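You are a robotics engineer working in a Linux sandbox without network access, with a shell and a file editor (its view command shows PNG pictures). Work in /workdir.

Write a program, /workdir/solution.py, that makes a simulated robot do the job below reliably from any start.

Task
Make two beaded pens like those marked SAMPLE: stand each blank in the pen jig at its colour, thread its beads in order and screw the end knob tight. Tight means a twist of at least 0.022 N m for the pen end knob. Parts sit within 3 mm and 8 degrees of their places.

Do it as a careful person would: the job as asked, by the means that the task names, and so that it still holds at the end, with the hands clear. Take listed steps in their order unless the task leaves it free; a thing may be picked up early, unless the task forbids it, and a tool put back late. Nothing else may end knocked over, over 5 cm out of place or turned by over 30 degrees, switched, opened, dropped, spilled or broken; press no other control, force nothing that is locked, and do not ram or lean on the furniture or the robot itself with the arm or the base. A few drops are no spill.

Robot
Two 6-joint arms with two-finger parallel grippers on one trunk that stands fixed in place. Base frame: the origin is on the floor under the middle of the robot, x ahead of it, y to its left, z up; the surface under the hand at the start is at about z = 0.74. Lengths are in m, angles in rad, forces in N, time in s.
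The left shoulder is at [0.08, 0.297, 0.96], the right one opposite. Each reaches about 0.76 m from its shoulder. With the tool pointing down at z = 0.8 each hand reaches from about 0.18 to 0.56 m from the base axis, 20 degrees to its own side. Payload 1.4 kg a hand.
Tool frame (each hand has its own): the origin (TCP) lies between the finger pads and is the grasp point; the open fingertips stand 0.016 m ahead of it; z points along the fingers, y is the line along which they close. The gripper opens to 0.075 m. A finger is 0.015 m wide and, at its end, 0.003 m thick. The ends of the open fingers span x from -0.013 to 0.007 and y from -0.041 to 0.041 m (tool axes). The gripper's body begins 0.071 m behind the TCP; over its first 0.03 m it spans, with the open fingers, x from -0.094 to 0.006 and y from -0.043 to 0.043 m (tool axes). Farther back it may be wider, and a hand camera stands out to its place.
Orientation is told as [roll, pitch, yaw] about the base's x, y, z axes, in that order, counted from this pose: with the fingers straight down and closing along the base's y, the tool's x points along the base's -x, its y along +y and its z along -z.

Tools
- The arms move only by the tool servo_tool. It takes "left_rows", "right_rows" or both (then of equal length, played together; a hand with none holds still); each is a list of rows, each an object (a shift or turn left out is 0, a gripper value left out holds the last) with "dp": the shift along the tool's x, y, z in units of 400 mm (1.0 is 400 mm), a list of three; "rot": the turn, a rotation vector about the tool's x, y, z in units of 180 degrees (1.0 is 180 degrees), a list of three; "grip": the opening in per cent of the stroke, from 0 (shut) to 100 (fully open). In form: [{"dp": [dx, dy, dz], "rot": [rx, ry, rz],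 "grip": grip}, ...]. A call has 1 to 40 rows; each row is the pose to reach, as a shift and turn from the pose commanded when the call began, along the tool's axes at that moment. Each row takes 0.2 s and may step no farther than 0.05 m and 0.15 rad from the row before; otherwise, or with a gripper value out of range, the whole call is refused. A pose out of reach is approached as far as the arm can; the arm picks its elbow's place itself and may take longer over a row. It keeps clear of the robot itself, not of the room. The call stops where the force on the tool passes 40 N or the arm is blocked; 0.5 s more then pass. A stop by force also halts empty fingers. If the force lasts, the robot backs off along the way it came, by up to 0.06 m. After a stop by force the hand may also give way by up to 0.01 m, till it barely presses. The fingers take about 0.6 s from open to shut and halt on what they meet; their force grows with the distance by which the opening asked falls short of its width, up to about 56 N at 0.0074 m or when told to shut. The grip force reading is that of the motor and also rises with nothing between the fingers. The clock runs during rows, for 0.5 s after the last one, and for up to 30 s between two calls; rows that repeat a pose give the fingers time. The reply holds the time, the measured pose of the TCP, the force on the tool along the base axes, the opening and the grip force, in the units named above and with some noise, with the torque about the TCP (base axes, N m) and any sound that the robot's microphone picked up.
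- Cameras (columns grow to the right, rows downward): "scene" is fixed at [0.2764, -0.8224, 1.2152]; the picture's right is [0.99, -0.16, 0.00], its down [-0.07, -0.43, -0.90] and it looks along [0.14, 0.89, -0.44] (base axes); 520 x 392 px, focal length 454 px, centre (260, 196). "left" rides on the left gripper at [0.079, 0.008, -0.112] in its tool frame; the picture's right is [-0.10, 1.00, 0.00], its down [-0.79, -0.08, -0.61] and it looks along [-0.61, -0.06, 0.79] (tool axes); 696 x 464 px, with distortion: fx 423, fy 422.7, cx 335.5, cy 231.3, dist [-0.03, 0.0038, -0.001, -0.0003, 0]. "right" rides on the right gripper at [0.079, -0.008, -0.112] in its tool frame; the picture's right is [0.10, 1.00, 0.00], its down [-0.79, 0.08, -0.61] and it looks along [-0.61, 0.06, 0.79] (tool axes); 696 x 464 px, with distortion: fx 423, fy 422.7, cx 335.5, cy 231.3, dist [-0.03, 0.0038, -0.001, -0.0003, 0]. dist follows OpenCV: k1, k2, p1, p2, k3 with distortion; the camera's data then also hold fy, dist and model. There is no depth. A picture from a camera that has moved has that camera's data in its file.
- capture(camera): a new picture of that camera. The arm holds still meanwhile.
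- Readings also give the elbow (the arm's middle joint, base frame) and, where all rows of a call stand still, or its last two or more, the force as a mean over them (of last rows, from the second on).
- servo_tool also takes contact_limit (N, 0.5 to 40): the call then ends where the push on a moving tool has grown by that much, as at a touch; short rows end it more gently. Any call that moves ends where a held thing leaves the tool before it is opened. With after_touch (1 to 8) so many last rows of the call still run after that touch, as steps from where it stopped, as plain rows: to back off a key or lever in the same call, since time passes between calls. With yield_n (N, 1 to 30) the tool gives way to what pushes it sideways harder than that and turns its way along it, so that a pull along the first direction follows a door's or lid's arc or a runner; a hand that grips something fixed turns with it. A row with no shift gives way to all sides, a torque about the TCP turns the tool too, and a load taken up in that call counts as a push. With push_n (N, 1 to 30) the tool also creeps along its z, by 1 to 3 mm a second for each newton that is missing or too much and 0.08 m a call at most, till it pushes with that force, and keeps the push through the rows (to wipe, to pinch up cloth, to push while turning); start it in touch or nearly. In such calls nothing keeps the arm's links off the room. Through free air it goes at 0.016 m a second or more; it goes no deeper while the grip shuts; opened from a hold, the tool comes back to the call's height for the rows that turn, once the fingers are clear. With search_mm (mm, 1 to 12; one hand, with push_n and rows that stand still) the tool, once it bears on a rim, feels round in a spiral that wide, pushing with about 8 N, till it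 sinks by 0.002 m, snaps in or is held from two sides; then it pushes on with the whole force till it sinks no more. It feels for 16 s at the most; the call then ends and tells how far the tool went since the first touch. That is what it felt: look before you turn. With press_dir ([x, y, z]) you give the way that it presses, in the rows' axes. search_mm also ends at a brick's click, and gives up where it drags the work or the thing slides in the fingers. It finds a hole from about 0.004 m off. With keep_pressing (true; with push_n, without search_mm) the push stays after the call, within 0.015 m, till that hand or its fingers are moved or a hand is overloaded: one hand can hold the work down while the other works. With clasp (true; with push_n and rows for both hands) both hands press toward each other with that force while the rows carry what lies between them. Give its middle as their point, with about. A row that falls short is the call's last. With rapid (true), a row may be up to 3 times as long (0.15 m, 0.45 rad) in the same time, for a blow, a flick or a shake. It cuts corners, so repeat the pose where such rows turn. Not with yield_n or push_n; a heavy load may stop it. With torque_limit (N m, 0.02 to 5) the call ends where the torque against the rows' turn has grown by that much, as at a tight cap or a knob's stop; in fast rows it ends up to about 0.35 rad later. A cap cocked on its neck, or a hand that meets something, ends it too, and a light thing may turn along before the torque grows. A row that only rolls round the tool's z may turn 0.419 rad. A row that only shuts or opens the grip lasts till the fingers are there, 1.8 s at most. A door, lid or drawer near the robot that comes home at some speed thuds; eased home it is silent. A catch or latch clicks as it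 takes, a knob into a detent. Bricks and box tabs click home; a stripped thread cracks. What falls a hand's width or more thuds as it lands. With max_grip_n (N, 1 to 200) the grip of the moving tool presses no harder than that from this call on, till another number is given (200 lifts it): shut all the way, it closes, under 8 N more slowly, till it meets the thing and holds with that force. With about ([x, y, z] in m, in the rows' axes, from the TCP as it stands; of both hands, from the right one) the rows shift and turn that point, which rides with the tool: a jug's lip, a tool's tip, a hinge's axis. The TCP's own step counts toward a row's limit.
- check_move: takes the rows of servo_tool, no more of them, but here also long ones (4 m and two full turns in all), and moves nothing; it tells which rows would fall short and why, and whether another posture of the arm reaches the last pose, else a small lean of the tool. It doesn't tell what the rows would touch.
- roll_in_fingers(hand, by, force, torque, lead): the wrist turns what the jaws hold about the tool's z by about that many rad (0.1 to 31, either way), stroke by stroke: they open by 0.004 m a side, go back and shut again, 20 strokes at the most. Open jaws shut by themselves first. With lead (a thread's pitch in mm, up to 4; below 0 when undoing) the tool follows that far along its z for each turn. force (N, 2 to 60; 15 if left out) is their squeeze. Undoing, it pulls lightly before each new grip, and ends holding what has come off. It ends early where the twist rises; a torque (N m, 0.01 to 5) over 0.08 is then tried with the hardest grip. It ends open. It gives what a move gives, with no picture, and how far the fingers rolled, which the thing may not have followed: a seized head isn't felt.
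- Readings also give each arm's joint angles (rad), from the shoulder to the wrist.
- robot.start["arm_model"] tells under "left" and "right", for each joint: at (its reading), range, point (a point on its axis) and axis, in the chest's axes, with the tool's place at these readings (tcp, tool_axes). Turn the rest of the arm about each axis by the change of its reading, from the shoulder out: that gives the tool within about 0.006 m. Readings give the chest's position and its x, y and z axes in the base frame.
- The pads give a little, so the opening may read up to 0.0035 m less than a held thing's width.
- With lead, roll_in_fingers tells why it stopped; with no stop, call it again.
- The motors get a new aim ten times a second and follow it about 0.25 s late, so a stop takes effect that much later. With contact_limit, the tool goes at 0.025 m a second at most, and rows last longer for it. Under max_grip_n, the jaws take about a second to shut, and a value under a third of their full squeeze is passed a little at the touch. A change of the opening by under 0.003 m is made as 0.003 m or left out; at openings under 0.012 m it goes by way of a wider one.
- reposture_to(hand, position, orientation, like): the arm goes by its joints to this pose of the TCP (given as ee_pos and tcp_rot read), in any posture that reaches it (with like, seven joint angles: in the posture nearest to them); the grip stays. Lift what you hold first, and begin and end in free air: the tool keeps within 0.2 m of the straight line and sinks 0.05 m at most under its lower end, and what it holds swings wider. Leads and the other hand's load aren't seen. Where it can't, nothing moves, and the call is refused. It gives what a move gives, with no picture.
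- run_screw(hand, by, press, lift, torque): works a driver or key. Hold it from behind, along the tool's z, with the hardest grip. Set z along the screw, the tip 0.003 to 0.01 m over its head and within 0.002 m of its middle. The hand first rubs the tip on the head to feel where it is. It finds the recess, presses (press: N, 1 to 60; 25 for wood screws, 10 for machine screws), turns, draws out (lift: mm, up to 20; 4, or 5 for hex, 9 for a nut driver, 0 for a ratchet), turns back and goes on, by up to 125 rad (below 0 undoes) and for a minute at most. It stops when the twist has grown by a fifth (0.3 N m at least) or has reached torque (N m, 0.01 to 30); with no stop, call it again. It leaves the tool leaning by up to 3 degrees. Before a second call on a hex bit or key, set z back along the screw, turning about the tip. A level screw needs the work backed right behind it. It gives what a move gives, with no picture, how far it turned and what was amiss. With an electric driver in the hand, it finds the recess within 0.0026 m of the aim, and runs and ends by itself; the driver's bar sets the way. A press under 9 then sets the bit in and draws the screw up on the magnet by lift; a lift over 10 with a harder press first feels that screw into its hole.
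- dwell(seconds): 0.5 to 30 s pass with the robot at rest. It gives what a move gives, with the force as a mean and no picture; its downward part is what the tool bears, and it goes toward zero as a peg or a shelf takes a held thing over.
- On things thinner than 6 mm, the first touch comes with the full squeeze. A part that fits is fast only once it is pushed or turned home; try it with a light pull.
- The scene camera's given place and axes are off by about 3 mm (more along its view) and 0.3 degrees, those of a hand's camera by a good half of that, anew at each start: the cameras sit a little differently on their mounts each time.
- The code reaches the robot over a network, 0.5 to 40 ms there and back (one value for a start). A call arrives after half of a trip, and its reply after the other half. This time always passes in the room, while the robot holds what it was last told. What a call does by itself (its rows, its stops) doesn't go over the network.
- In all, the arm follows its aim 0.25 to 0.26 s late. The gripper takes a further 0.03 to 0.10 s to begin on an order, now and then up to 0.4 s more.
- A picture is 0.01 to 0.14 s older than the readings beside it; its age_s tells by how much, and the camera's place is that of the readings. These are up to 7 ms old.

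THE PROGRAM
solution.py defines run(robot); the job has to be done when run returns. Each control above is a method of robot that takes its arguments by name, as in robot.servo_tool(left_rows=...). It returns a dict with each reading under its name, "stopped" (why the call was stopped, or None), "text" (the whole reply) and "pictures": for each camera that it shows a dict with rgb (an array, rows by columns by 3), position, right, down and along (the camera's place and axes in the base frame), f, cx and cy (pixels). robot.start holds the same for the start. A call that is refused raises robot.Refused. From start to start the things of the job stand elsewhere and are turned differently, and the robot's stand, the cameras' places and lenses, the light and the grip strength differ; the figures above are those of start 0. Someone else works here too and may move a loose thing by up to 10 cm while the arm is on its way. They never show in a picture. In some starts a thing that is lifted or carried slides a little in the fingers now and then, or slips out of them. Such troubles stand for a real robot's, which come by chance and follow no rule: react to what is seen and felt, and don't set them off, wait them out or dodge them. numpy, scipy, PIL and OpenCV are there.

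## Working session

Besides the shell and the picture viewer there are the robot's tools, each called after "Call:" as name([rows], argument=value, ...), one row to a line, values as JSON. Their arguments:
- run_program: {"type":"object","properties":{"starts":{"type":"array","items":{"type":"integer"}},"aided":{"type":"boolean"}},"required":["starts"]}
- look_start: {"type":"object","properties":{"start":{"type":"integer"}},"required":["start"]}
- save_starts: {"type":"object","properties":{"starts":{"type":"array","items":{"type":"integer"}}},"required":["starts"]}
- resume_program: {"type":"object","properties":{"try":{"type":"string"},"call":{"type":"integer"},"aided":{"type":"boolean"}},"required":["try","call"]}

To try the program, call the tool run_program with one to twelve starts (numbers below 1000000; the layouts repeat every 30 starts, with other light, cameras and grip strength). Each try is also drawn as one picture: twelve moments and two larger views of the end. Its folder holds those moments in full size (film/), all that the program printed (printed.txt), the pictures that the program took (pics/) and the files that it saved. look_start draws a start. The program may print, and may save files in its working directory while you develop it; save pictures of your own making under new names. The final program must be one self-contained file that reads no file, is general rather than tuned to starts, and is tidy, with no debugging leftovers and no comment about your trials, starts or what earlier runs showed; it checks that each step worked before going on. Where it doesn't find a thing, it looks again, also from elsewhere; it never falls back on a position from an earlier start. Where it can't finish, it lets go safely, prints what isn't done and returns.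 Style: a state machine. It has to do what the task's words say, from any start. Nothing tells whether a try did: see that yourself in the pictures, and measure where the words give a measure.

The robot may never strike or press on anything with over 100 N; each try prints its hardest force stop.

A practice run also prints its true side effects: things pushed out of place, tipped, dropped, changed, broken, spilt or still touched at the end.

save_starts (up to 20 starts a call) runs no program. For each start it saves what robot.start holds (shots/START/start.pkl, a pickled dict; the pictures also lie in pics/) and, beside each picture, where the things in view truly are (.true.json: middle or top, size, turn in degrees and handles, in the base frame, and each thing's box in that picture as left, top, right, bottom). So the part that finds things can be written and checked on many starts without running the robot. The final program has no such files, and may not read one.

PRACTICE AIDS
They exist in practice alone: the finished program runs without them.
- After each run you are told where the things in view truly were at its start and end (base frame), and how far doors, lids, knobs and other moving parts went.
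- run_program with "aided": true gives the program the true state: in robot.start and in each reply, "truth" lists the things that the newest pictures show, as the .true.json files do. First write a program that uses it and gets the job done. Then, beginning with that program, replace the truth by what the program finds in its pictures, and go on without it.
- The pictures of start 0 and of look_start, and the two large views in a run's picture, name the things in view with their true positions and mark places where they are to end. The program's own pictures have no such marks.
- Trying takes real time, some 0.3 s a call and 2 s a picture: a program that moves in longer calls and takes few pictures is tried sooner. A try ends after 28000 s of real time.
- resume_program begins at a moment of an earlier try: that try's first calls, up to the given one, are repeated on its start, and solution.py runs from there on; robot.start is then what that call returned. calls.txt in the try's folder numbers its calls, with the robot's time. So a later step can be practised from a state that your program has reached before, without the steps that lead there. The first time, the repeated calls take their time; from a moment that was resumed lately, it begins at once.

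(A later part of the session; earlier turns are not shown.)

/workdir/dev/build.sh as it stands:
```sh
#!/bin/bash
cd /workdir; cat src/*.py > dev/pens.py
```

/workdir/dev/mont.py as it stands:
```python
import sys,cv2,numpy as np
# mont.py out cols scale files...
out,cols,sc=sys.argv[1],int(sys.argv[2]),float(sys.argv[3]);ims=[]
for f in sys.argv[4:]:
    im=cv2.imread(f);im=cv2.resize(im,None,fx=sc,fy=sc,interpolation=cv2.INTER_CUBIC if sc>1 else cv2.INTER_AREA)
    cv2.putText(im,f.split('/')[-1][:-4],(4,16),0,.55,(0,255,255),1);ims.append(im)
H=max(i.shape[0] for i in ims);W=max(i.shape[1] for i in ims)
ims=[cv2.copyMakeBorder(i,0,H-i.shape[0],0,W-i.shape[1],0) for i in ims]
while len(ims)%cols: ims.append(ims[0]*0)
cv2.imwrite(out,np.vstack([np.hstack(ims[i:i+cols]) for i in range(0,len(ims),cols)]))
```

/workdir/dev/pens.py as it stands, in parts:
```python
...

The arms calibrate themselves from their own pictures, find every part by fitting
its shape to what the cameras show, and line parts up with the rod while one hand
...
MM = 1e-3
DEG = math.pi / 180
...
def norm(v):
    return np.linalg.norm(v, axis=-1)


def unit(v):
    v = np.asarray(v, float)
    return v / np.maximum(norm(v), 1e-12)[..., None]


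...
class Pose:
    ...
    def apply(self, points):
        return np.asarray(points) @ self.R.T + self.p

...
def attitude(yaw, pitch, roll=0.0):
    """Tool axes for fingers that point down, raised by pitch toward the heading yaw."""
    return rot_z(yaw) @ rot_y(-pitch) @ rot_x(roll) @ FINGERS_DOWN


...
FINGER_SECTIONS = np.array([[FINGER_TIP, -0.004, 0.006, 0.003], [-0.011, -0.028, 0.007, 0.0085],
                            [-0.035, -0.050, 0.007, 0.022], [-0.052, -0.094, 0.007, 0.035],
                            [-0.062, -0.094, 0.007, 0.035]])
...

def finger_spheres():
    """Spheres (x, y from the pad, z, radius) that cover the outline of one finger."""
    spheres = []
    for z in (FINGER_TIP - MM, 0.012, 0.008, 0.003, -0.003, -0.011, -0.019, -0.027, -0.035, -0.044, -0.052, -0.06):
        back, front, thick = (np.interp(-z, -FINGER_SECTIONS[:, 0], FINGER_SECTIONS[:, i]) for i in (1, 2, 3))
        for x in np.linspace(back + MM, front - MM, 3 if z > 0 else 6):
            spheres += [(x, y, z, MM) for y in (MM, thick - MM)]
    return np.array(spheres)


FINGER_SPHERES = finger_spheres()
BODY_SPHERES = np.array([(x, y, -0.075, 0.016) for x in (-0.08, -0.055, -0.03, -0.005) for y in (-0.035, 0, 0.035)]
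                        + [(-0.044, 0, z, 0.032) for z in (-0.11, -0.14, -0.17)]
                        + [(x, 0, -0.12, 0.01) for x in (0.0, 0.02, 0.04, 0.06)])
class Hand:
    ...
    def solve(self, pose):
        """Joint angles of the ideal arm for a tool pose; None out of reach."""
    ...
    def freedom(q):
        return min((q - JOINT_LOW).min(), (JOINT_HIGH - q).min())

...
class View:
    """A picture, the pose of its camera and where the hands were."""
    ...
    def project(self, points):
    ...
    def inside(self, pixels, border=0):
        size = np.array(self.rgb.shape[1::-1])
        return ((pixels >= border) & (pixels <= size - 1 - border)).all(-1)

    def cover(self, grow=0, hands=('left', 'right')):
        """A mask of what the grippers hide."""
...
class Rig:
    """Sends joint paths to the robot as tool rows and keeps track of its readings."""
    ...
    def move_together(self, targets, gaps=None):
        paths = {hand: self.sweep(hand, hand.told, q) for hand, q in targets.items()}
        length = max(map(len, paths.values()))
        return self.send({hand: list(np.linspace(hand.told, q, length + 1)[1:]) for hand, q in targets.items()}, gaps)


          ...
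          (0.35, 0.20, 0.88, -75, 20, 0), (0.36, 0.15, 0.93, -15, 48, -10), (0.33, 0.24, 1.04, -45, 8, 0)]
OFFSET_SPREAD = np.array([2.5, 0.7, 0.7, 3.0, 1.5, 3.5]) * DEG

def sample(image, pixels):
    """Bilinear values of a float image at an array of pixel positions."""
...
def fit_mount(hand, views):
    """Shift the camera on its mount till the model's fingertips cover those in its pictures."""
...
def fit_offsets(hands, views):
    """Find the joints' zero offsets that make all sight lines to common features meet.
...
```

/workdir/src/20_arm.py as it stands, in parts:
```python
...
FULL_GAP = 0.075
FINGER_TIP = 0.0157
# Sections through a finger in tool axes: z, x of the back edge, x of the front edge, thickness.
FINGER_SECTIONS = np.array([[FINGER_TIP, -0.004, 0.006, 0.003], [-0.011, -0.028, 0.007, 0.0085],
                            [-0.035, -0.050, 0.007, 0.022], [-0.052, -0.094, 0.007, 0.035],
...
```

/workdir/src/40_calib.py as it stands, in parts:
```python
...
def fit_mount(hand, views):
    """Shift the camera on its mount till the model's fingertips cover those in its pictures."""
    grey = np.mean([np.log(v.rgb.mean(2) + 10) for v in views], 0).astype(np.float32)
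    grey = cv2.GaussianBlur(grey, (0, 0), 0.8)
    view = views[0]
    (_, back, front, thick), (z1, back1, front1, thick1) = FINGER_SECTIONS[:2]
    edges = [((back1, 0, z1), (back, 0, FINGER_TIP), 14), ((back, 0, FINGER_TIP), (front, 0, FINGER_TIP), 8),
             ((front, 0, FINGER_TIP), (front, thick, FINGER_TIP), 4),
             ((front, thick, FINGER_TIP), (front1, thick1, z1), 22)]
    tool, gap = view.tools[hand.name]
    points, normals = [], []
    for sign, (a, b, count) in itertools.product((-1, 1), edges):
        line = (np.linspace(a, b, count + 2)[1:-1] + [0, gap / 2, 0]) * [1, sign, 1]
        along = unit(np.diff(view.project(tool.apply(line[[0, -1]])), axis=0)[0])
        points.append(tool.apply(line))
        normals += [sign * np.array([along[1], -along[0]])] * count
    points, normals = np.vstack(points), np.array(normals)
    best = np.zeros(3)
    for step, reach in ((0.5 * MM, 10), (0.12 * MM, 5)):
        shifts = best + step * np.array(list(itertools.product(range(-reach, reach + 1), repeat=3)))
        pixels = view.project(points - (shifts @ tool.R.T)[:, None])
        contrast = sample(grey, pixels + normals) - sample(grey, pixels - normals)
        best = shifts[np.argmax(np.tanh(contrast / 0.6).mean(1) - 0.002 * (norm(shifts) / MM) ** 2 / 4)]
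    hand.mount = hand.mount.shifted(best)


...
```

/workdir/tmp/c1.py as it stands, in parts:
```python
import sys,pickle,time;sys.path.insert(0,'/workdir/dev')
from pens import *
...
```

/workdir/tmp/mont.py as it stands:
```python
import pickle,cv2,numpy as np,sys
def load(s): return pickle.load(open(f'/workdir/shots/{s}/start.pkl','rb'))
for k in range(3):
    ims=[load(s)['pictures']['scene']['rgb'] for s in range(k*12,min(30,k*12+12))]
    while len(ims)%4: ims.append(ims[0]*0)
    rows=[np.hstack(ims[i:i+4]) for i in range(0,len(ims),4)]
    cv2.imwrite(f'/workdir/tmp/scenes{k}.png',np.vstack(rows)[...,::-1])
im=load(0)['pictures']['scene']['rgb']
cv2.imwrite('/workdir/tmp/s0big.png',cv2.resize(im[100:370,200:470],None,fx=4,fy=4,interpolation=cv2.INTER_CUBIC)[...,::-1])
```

View /workdir/tmp/a.png

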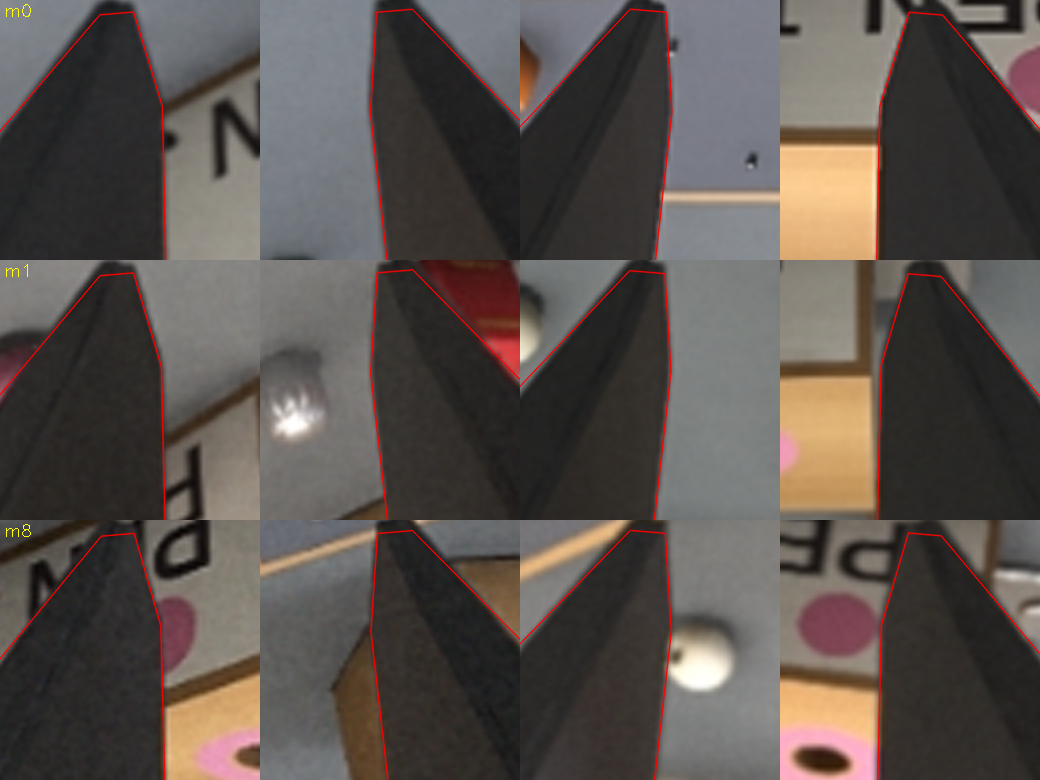

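```bash
cd /workdir; cat > tmp/c2.py <<'E'
import sys,pickle,time;sys.path.insert(0,'/workdir/dev')
from pens import *
from scipy.optimize import least_squares
np.set_printoptions(precision=2,suppress=True,linewidth=200)
class Fake:
    def __init__(s,r): s.start=r
data=[]
for st in range(30):
    s=pickle.load(open(f'shots/{st}/start.pkl','rb'));rig=Rig(Fake(s))
    for h in rig.hands:
        v=View(s['pictures'][h.name],h.name,rig.hands);data.append((h,v,cv2.GaussianBlur(np.log(v.rgb.mean(2)+10).astype(np.float32),(0,0),.7)))
print([v.tools[h.name][1] for h,v,g in data[:8]])
# shape: back1(x at z=-.011), back, front, thick, front1, thick1
def outline(s):
    b1,b,f,t,f1,t1,zt,zb=s
    E=[((b1,0,-.011),(b,0,zb),14),((b,0,zb),(f,0,zt),6),((f,0,zt),(f,t,zt),5),((f,t,zt),(f1,t1,-.004),18)]
    P=[];D=[]
    for a,c,n in E:
        P.append(np.linspace(a,c,n+2)[1:-1]);D+= [unit(np.subtract(c,a))]*n
    return np.vstack(P),np.array(D)
def pix(h,v,s,sh):
    P,D=outline(s);tool,gap=v.tools[h.name];o=[];n=[]
    for sg in(-1,1):
        A=(P+[0,.0375,0])*[1,sg,1]-sh;B=A+1e-4*D*[1,sg,1]
        a=v.project(tool.apply(A));d=unit(v.project(tool.apply(B))-a);o.append(a);n.append(sg*np.c_[d[:,1],-d[:,0]])
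    return np.vstack(o),np.vstack(n)
s=np.array([-.028,-.004,.006,.003,.007,.007,.0157,.0157]);SH=np.zeros((len(data),3))
for it,rng in enumerate((7,5,3,2,2,2)):
    obs=[]
    for (h,v,g),sh in zip(data,SH):
        p,n=pix(h,v,s,sh);t=np.arange(-rng,rng+.01,.25)
        q=p[:,None]+n[:,None]*t[:,None];c=sample(g,q+.7*n[:,None])-sample(g,q-.7*n[:,None])
        k=c.argmax(1);obs.append((p+n*t[k][:,None],n,np.clip(c.max(1)-.1,0,.4)/.4))
    def res(h,v,s,sh,o): return ((pix(h,v,s,sh)[0]-o[0])*o[1]).sum(1)*o[2]
    for rep in range(3):
        for i,((h,v,g),o) in enumerate(zip(data,obs)):
            SH[i]=least_squares(lambda x:np.r_[res(h,v,s,x*MM,o),x/1.6*.5],SH[i]/MM,loss='soft_l1',f_scale=.5,max_nfev=6).x*MM
        SH-=SH.mean(0)
        s0=s.copy();s=least_squares(lambda x:np.r_[np.concatenate([res(h,v,x*MM,sh,o) for (h,v,g),sh,o in zip(data,SH,obs)]),(x-s0/MM)*2],s/MM,loss='soft_l1',f_scale=.5,max_nfev=4).x*MM
    R=np.array([res(h,v,s,sh,o) for (h,v,g),sh,o in zip(data,SH,obs)]);print(s/MM,np.median(abs(R)),SH.std(0)/MM)
print(np.median(R[::2],0));print(np.median(R[1::2],0));print(SH[::2].mean(0)/MM,SH[1::2].mean(0)/MM);print(SH[[0,1,2,3,16,17]]/MM)
E
python tmp/c2.py
```

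```text
[0.075, 0.075, 0.0749, 0.0749, 0.075, 0.075, 0.0749, 0.0749]
[-26.13  -5.66   5.97   2.8    6.08   6.13  15.16  15.44] 0.212051645012755 [1.32 1.14 1.62]
[-26.24  -5.81   5.94   2.8    5.98   6.16  15.28  15.3 ] 0.21182521445093527 [1.37 1.15 1.71]
[-26.23  -5.8    5.92   2.8    6.02   6.13  15.3   15.29] 0.21903452112213828 [1.37 1.15 1.71]
[-26.23  -5.8    5.93   2.8    6.04   6.11  15.28  15.29] 0.21813340329822833 [1.37 1.15 1.71]
[-26.22  -5.82   5.93   2.81   6.02   6.12  15.3   15.28] 0.21959442776887492 [1.37 1.14 1.71]
[-26.23  -5.82   5.93   2.8    6.03   6.12  15.29  15.27] 0.22130775001047798 [1.37 1.14 1.72]
[ 0.42  0.26  0.17  0.1   0.   -0.01 -0.01 -0.01  0.02  0.19  0.21  0.37  0.44  0.5   0.32  0.23  0.22  0.31  0.22  0.23  0.59  0.36  0.01 -0.25 -0.24 -0.19 -0.22 -0.2  -0.22 -0.2  -0.2  -0.22 -0.22
 -0.21 -0.21 -0.19 -0.17 -0.19 -0.23 -0.19 -0.12 -0.19 -0.17  0.35  0.2  -0.   -0.13 -0.27 -0.4  -0.46 -0.41 -0.28 -0.26 -0.18 -0.08 -0.03 -0.01 -0.22 -0.25 -0.26 -0.25 -0.25 -0.23  0.42  0.12 -0.17
 -0.25 -0.03  0.22  0.22  0.23  0.19  0.16  0.13  0.18  0.21  0.16  0.19  0.19  0.19  0.22  0.24  0.19  0.23  0.19  0.16]
[ 0.93  0.7   0.5   0.38  0.21  0.    0.01  0.04  0.18  0.17  0.2   0.32  0.42  0.49  0.32  0.2   0.21  0.22  0.26  0.28  0.48  0.42 -0.   -0.37 -0.26 -0.08 -0.17 -0.18 -0.2  -0.18 -0.11 -0.2  -0.19
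 -0.12 -0.12 -0.2  -0.16 -0.15 -0.19 -0.2  -0.2  -0.19 -0.21  0.02 -0.03 -0.23 -0.46 -0.48 -0.61 -0.61 -0.5  -0.45 -0.24 -0.24 -0.02  0.02  0.18 -0.17 -0.23 -0.24 -0.24 -0.24 -0.24  0.65  0.21 -0.25
 -0.28 -0.04  0.17  0.17  0.16  0.16  0.18  0.17  0.17  0.17  0.18  0.2   0.18  0.14  0.13  0.21  0.23  0.2   0.2   0.2 ]
[-0.05 -0.09  0.17] [ 0.05  0.09 -0.17]
[[-1.69  1.22  1.86]
 [-0.54 -2.32  3.11]
 [-0.92 -0.06  0.63]
 [ 1.6  -0.48 -0.49]
 [ 0.15 -1.01 -2.4 ]
 [ 0.25 -0.29 -2.03]]
```

```bash
cd /workdir; python - <<'E'
import re
p='src/20_arm.py';s=open(p).read()
s=s.replace("FINGER_TIP = 0.0157","FINGER_TIP = 0.0153").replace("[[FINGER_TIP, -0.004, 0.006, 0.003], [-0.011, -0.028, 0.007, 0.0085],","[[FINGER_TIP, -0.0058, 0.006, 0.0028], [-0.011, -0.0262, 0.006, 0.0073],")
open(p,'w').write(s)
p='src/40_calib.py';s=open(p).read()
s=s.replace("(front, thick, FINGER_TIP), 4),","(front, thick, FINGER_TIP), 8),").replace("(front1, thick1, z1), 22)]","(front1, thick1, z1), 16)]")
open(p,'w').write(s)
E
dev/build.sh; python tmp/c1.py; python dev/mont.py tmp/a.png 1 .7 tmp/m0.png tmp/m1.png tmp/m8.png
```

```text
0 24 ['', '', '']
left [-1.62  1.38  1.86]
right [-0.5  -2.24  3.26]
0.5067048072814941
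(np.float64(0.6468859085063384), np.int64(3521)) 3.6907379627227783
[ 0.08  0.77 -0.64  1.18  1.08 -1.98]
[-0.28  0.74 -0.23  0.2  -1.25  2.96]
1 24 ['', '', '']
left [-1.  0.  1.]
right [ 1.5  -0.38 -0.12]
0.36207127571105957
(np.float64(0.5280132313417407), np.int64(2554)) 3.097708225250244
[-1.61  0.74 -0.53  3.    1.39 -5.55]
[ 1.88  0.07 -0.43 -2.24 -0.91  2.17]
8 24 ['', '', '']
left [ 0.12 -0.88 -1.86]
right [ 0.24 -0.24 -2.1 ]
0.3768503665924072
(np.float64(0.6480398527182153), np.int64(2992)) 2.7519400119781494
[ 3.11  0.27 -0.73 -3.36  0.51  1.69]
[-2.46  0.56  0.11  2.68  1.29 -1.84]
```

View /workdir/tmp/a.png

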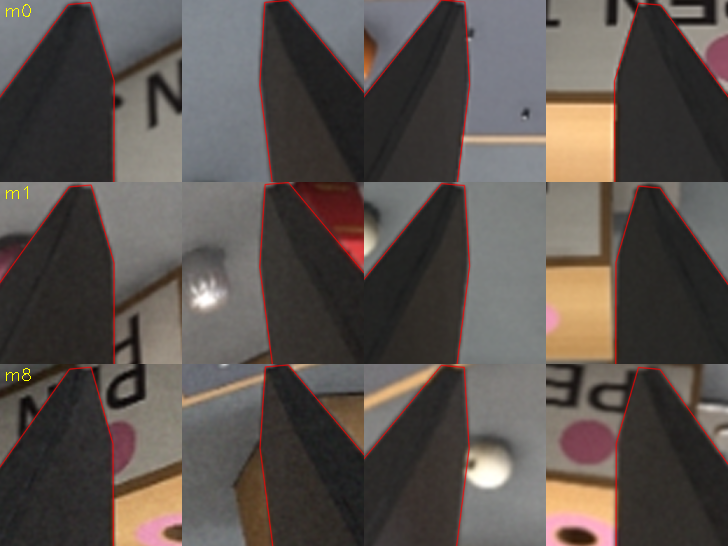

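```bash
cd /workdir; python - <<'E'
p='src/20_arm.py';s=open(p).read()
a=s.index('def finger_spheres');b=s.index('FINGER_SPHERES =')
s=s[:a]+'''def finger_spheres():
    """Spheres (x, y from the pad, z, radius) that fill one finger."""
    spheres = []
    for z in (0.0141, 0.0115, 0.0085, 0.005, 0.001, -0.0035, -0.009, -0.015, -0.022, -0.031, -0.042, -0.054):
        back, front, thick = (np.interp(-z, -FINGER_SECTIONS[:, 0], FINGER_SECTIONS[:, i]) for i in (1, 2, 3))
        radius = min(thick / 2, 0.009)
        count = math.ceil((front - back - 2 * radius) / (1.8 * radius)) + 1
        for x in np.linspace(back + radius, front - radius, count):
            spheres += [(x, y, z, radius) for y in {radius, thick - radius}]
    return np.array(spheres)


'''+s[b:]
open(p,'w').write(s)
E
cat > tmp/t8.py <<'E'
import sys,pickle;sys.path.insert(0,'/workdir/dev')
from pens import *
np.set_printoptions(precision=2,suppress=True,linewidth=200)
s=pickle.load(open('shots/0/start.pkl','rb'))
class Fake: start=s
rig=Rig(Fake);print(len(FINGER_SPHERES))
SURVEY = [(0.27, 0.37, 0.92, 10, -22, 0), (0.41, 0.40, 0.96, 15, -8, 0), (0.50, 0.36, 1.00, -10, 12, 8), (0.38, 0.42, 1.0, -40, 5, -12),
          (0.47, 0.24, 1.02, -65, 20, -8), (0.45, 0.15, 1.02, -15, 30, 12), (0.41, 0.10, 0.97, 5, 0, -14),
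          (0.34, 0.10, 0.93, -30, -12, 0), (0.24, 0.12, 0.91, -20, -18, 5), (0.31, 0.12, 0.86, -30, 25, 10),
          (0.35, 0.20, 0.88, -75, 20, 0), (0.36, 0.17, 0.95, -15, 48, -10), (0.31, 0.27, 1.02, -30, 10, 0),(0.27, 0.30, 0.88, 20, 15, 10)]
gx,gy=np.meshgrid(np.arange(.2,.8,.04),np.arange(.48,-.6,-.04));G=np.stack([gx,gy,gx*0+.75],-1);cov=np.zeros(gx.shape,int)
Q={h:[] for h in rig.hands}
for row in SURVEY:
  for h in rig.hands:
    x,y,z,yaw,pitch,roll=row;P=Pose(np.array([x,y*h.side,z]),attitude(*np.radians([yaw*h.side,pitch,roll*h.side])));q=h.solve(P);Q[h].append(q)
    if q is None: print(row,None);continue
    S=h.spheres(q,.075)
    if h.side>0:print(row,np.degrees(q),round(h.freedom(q),2),'ymin %.3f zmin %.3f'%((S[:,1]-S[:,3]).min(),(S[:,2]-S[:,3]).min()))
    h.read=q;v=View(s['pictures'][h.name],h.name,rig.hands);px=v.project(G);ok=v.inside(px,5);m=v.cover(6,[h.name]);I=np.clip(px,0,[695,463]).astype(int)
    cov+=ok&~m[I[...,1],I[...,0]]&(norm(G-v.camera.p)<.5)
print(cov.T)
n=len(SURVEY)
for sh in range(n):
    m=1
    for i in range(n-1):
        for t in np.linspace(0,1,6):
            A=rig.left.spheres((1-t)*Q[rig.left][i]+t*Q[rig.left][i+1],.075);B=rig.right.spheres((1-t)*Q[rig.right][(i+sh)%n]+t*Q[rig.right][(i+1+sh)%n],.075)
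            m=min(m,(norm(A[:,None,:3]-B[None,:,:3])-A[:,None,3]-B[None,:,3]).min())
    print(sh,round(m,3),end='; ')
print()
P=[]
for st in range(30):
    s=pickle.load(open(f'shots/{st}/start.pkl','rb'));P.append(s['left_ee_pos']+s['right_ee_pos']+s['chest position'])
P=np.array(P);print(P.min(0),P.max(0))
E
dev/build.sh; python tmp/t8.py
```

```text
76
(0.27, 0.37, 0.92, 10, -22, 0) [-15.76  20.48 101.99  79.42  92.15  -5.34] 0.15 ymin 0.255 zmin 0.903
(0.41, 0.4, 0.96, 15, -8, 0) [-15.8   40.26  56.59  91.15  90.11  -0.79] -0.05 ymin 0.255 zmin 0.910
(0.5, 0.36, 1.0, -10, 12, 8) [ -4.59  39.9   45.46  81.04  94.75 -14.31] 0.12 ymin 0.252 zmin 0.910
(0.38, 0.42, 1.0, -40, 5, -12) [-19.25  29.32  63.24  95.33  79.65 -60.49] -0.13 ymin 0.257 zmin 0.910
(0.47, 0.24, 1.02, -65, 20, -8) [  4.93  40.8   38.64  97.58  68.72 -60.92] -0.17 ymin 0.155 zmin 0.910
(0.45, 0.15, 1.02, -15, 30, 12) [ 26.91  16.96  78.56  57.27 107.72  10.81] 0.54 ymin 0.056 zmin 0.910
(0.41, 0.1, 0.97, 5, 0, -14) [21.8  32.23 66.62 74.73 77.53 27.5 ] 0.23 ymin 0.043 zmin 0.910
(0.34, 0.1, 0.93, -30, -12, 0) [34.52 38.61 67.52 85.84 89.06  4.42] 0.04 ymin -0.011 zmin 0.910
(0.24, 0.12, 0.91, -20, -18, 5) [40.66 24.43 96.94 77.24 88.45 19.61] 0.19 ymin 0.014 zmin 0.890
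(0.31, 0.12, 0.86, -30, 25, 10) [ 42.17   3.88 130.38  23.21 104.92  11.4 ] 0.78 ymin 0.019 zmin 0.838
(0.35, 0.2, 0.88, -75, 20, 0) [ 16.55   6.98 119.65  42.59  73.05 -56.84] 0.79 ymin 0.115 zmin 0.864
(0.36, 0.17, 0.95, -15, 48, -10) [ 19.71 -19.08 138.51  12.11  83.51   3.17] 0.64 ymin 0.107 zmin 0.910
(0.31, 0.27, 1.02, -30, 10, 0) [  8.07  -3.41  97.84  76.28  86.28 -21.63] 0.2 ymin 0.169 zmin 0.910
(0.27, 0.3, 0.88, 20, 15, 10) [  7.02  -9.2  135.8   44.55 105.69  27.12] 0.68 ymin 0.220 zmin 0.857
[[ 1  1  1  1  1  1  1  3  3  4  4  6  8  6  4  3  3  3  1  1  1  1  1  1  1  1  1]
 [ 2  2  2  1  1  2  3  3  6  5  5  6  8  6  5  6  4  3  3  2  1  1  2  2  2  2  2]
 [ 2  1  2  3  3  4  5  5  6  5  8  7  6  7  7  6  6  5  4  4  3  2  2  1  2  2  2]
 [ 1  2  2  3  4  3  6  5  8  9  9  9  8  9  9  9  8  5  5  3  4  2  2  2  1  1  2]
 [ 2  2  3  4  4  4  6  7  9  8  8  8  8  8  8  8  9  7  5  4  4  4  3  2  2  2  2]
 [ 1  3  4  4  6  6  9 10 11 11  8  9  8  9  8 11 11 10  9  5  6  4  4  3  1  1  1]
 [ 2  3  4  4  5  6  7  9 10  8  8  8 10  8  9  7 10  9  7  6  5  4  4  3  2  1  1]
 [ 3  4  4  4  4  6  6 10  8  7  7  9 10  9  8  9  8 10  6  6  4  4  4  4  3  1  1]
 [ 4  4  4  3  5  7  7  9  8  7 10  9 10  9 10  7  8  9  7  6  4  3  4  4  3  2  0]
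 [ 3  4  5  4  4  5  5  4  7  9 10 10  8 10 10 10  7  3  6  5  4  4  5  4  3  2  0]
 [ 3  3  3  4  2  3  4  5  6  8  8  9  8  9  8  8  5  5  4  3  1  3  3  3  3  2  1]
 [ 3  3  3  2  3  3  4  5  6  6  6  7  6  7  6  5  6  5  4  3  2  2  3  3  3  2  1]
 [ 2  2  1  2  1  3  2  4  5  3  4  3  2  3  3  3  5  4  2  3  1  2  1  2  2  1  1]
 [ 1  1  1  1  1  1  2  1  1  1  0  0  0  0  0  1  1  1  1  1  1  1  1  1  1  1  0]
 [ 0  0  1  1  1  0  0  1  0  0  0  0  0  0  0  0  0  1  0  0  1  1  1  0  0  0  0]
 [ 0  0  0  0  0  0  0  0  0  0  0  0  0  0  0  0  0  0  0  0  0  0  0  0  0  0  0]]
0 -0.018; 1 0.023; 2 0.05; 3 0.105; 4 0.121; 5 0.159; 6 0.19; 7 0.249; 8 0.19; 9 0.159; 10 0.121; 11 0.105; 12 0.05; 13 0.023; 
[ 0.25  0.08  0.97  0.26 -0.47  0.97 -0.   -0.    0.96] [ 0.33  0.46  1.03  0.34 -0.04  1.01  0.    0.    0.96]
```

```bash
cd /workdir; python - <<'E'
p='src/40_calib.py';s=open(p).read()
a=s.index('SURVEY = [');b=s.index('OFFSET_SPREAD')
s=s[:a]+'''SURVEY = [(0.27, 0.37, 0.92, 10, -22, 0), (0.41, 0.40, 0.93, 15, -8, 0), (0.50, 0.36, 1.00, -10, 12, 8),
          (0.38, 0.42, 0.95, -40, 5, -12), (0.45, 0.24, 0.99, -60, 27, -8), (0.54, 0.19, 1.02, -20, 28, 0),
          (0.45, 0.15, 1.02, -15, 35, 12), (0.41, 0.10, 0.97, 5, 0, -14), (0.34, 0.10, 0.91, -30, -12, 0),
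          (0.24, 0.12, 0.91, -20, -18, 5), (0.31, 0.12, 0.86, -30, 25, 10), (0.35, 0.20, 0.88, -75, 20, 0),
          (0.36, 0.17, 0.95, -15, 48, -10), (0.29, 0.29, 0.90, 20, 12, 10)]
'''+s[b:]
open(p,'w').write(s)
E
sed -i '/^SURVEY = /,+3d' tmp/t8.py; dev/build.sh; python tmp/t8.py | cut -c1-150 | grep -v '^ \[\|^\[\['
cat > solution.py <<'E'
import sys,time,os,pickle
sys.path.insert(0,'/workdir/dev')
from pens import *
np.set_printoptions(precision=2,suppress=True,linewidth=200)
def run(robot):
    rig=Rig(robot);views=[];truth={}
    def T(r):
        for t in r.get('truth',[]) if isinstance(r.get('truth',[]),list) else r['truth']['things']:
            truth[(t['name'],tuple(np.round(t['centre'],2)))]=t
    print(type(robot.start.get('truth')))
    T(robot.start)
    n=len(SURVEY)
    def pose(h,i):
        x,y,z,yaw,pitch,roll=SURVEY[i%n];return h.solve(Pose(np.array([x,y*h.side,z]),attitude(*np.radians([yaw*h.side,pitch,roll*h.side]))))
    rig.move_together({rig.left:pose(rig.left,0)})
    for i in range(n):
        s=rig.move_together({rig.left:pose(rig.left,i),rig.right:pose(rig.right,i+7)})
        if s:print(s)
        for h in rig.hands:
            r=robot.capture(camera=h.name);T(r);views.append(View(r['pictures'][h.name],h.name,rig.hands))
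    pickle.dump((views,list(truth.values())),open('survey.pkl','wb'))
    for h in rig.hands: fit_mount(h,[v for v in views if v.name==h.name])
    print(fit_offsets(rig.hands,views),len(truth))
    for h in rig.hands:print(h.offsets/DEG)
E
```

```text
76
(0.27, 0.37, 0.92, 10, -22, 0) [-15.76  20.48 101.99  79.42  92.15  -5.34] 0.15 ymin 0.255 zmin 0.903
(0.41, 0.4, 0.93, 15, -8, 0) [-15.8   39.74  64.29  83.97  90.11  -0.79] 0.07 ymin 0.255 zmin 0.910
(0.5, 0.36, 1.0, -10, 12, 8) [ -4.59  39.9   45.46  81.04  94.75 -14.31] 0.12 ymin 0.252 zmin 0.910
(0.38, 0.42, 0.95, -40, 5, -12) [-19.25  28.14  76.45  83.31  79.65 -60.49] 0.08 ymin 0.257 zmin 0.910
(0.45, 0.24, 0.99, -60, 27, -8) [  2.57  25.09  71.63  75.23  63.01 -57.42] 0.22 ymin 0.162 zmin 0.910
(0.54, 0.19, 1.02, -20, 28, 0) [12.3  37.62 46.72 67.87 86.39 -6.81] 0.35 ymin 0.104 zmin 0.910
(0.45, 0.15, 1.02, -15, 35, 12) [ 27.36  12.3   86.18  49.37 108.86  10.68] 0.67 ymin 0.058 zmin 0.910
(0.41, 0.1, 0.97, 5, 0, -14) [21.8  32.23 66.62 74.73 77.53 27.5 ] 0.23 ymin 0.043 zmin 0.910
(0.34, 0.1, 0.91, -30, -12, 0) [34.52 39.02 71.39 81.55 89.06  4.42] 0.11 ymin -0.011 zmin 0.894
(0.24, 0.12, 0.91, -20, -18, 5) [40.66 24.43 96.94 77.24 88.45 19.61] 0.19 ymin 0.014 zmin 0.890
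(0.31, 0.12, 0.86, -30, 25, 10) [ 42.17   3.88 130.38  23.21 104.92  11.4 ] 0.78 ymin 0.019 zmin 0.838
(0.35, 0.2, 0.88, -75, 20, 0) [ 16.55   6.98 119.65  42.59  73.05 -56.84] 0.79 ymin 0.115 zmin 0.864
(0.36, 0.17, 0.95, -15, 48, -10) [ 19.71 -19.08 138.51  12.11  83.51   3.17] 0.64 ymin 0.107 zmin 0.910
(0.29, 0.29, 0.9, 20, 12, 10) [  7.81  -3.48 125.87  51.68 104.43  28.11] 0.63 ymin 0.211 zmin 0.877
0 -0.017; 1 0.022; 2 0.04; 3 0.109; 4 0.12; 5 0.161; 6 0.19; 7 0.268; 8 0.19; 9 0.161; 10 0.12; 11 0.109; 12 0.04; 13 0.022; 
[ 0.25  0.08  0.97  0.26 -0.47  0.97 -0.   -0.    0.96] [ 0.33  0.46  1.03  0.34 -0.04  1.01  0.    0.    0.96]
```

Call:
run_program(starts=[0], aided=true)

```text
start 0: the program ran to its end; ended at 29 s after 43 calls; force stops 0; side effects: none; picture: runs/010_start0/film.png
truly, at the start (base frame, m): pink pen blank middle [0.628, 0.148, 0.827], turned -69.0 degrees; cream ball bead middle [0.507, -0.273, 0.756], turned -90.0 degrees; gold spacer bead middle [0.331, -0.286, 0.744], turned -99.0 degrees; red book bead middle [0.427, 0.199, 0.759], turned -85.0 degrees; gold spacer bead middle [0.435, -0.091, 0.744], turned 151.0 degrees; pink ball bead middle [0.433, 0.034, 0.748], turned 176.0 degrees; teal pen blank middle [0.606, 0.204, 0.827], turned -69.0 degrees; purple cube bead middle [0.431, 0.153, 0.755], turned -85.0 degrees; yellow daisy bead middle [0.397, -0.357, 0.745], turned 22.0 degrees; white barrel bead middle [0.39, -0.192, 0.75], turned 99.0 degrees; gold spacer bead middle [0.447, -0.168, 0.752], turned 131.0 degrees; green ball bead middle [0.623, 0.038, 0.748], turned 132.0 degrees; pen end knob middle [0.423, 0.244, 0.756], turned -85.0 degrees; pen end knob middle [0.383, 0.149, 0.756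], turned -85.0 degrees; blue ball bead middle [0.375, 0.24, 0.756], turned -85.0 degrees; bead board middle [0.405, 0.174, 0.746], turned -85.0 degrees
truly, at the end (base frame, m): pink pen blank middle [0.628, 0.148, 0.827], turned -69.0 degrees; cream ball bead middle [0.507, -0.273, 0.756], turned -90.0 degrees; gold spacer bead middle [0.331, -0.286, 0.744], turned -99.0 degrees; red book bead middle [0.427, 0.199, 0.759], turned -85.0 degrees; gold spacer bead middle [0.435, -0.091, 0.744], turned 151.0 degrees; pink ball bead middle [0.433, 0.034, 0.748], turned 176.0 degrees; teal pen blank middle [0.606, 0.204, 0.827], turned -69.0 degrees; purple cube bead middle [0.431, 0.153, 0.755], turned -85.0 degrees; yellow daisy bead middle [0.397, -0.357, 0.745], turned 22.0 degrees; white barrel bead middle [0.39, -0.192, 0.75], turned 99.0 degrees; gold spacer bead middle [0.447, -0.168, 0.752], turned 131.0 degrees; green ball bead middle [0.623, 0.038, 0.748], turned 132.0 degrees; pen end knob middle [0.423, 0.244, 0.756], turned -85.0 degrees; pen end knob middle [0.383, 0.149, 0.756], turned -85.0 degrees; blue ball bead middle [0.375, 0.24, 0.756], turned -85.0 degrees; bead board middle [0.405, 0.174, 0.746], turned -85.0 degrees
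<class 'list'>
(np.float64(0.3776091081593928), np.int64(796)) 23
[ 0.08  0.11 -0.06  0.81  1.01 -2.05]
[-0.09  0.37 -0.18  0.3  -1.13  3.22]
```

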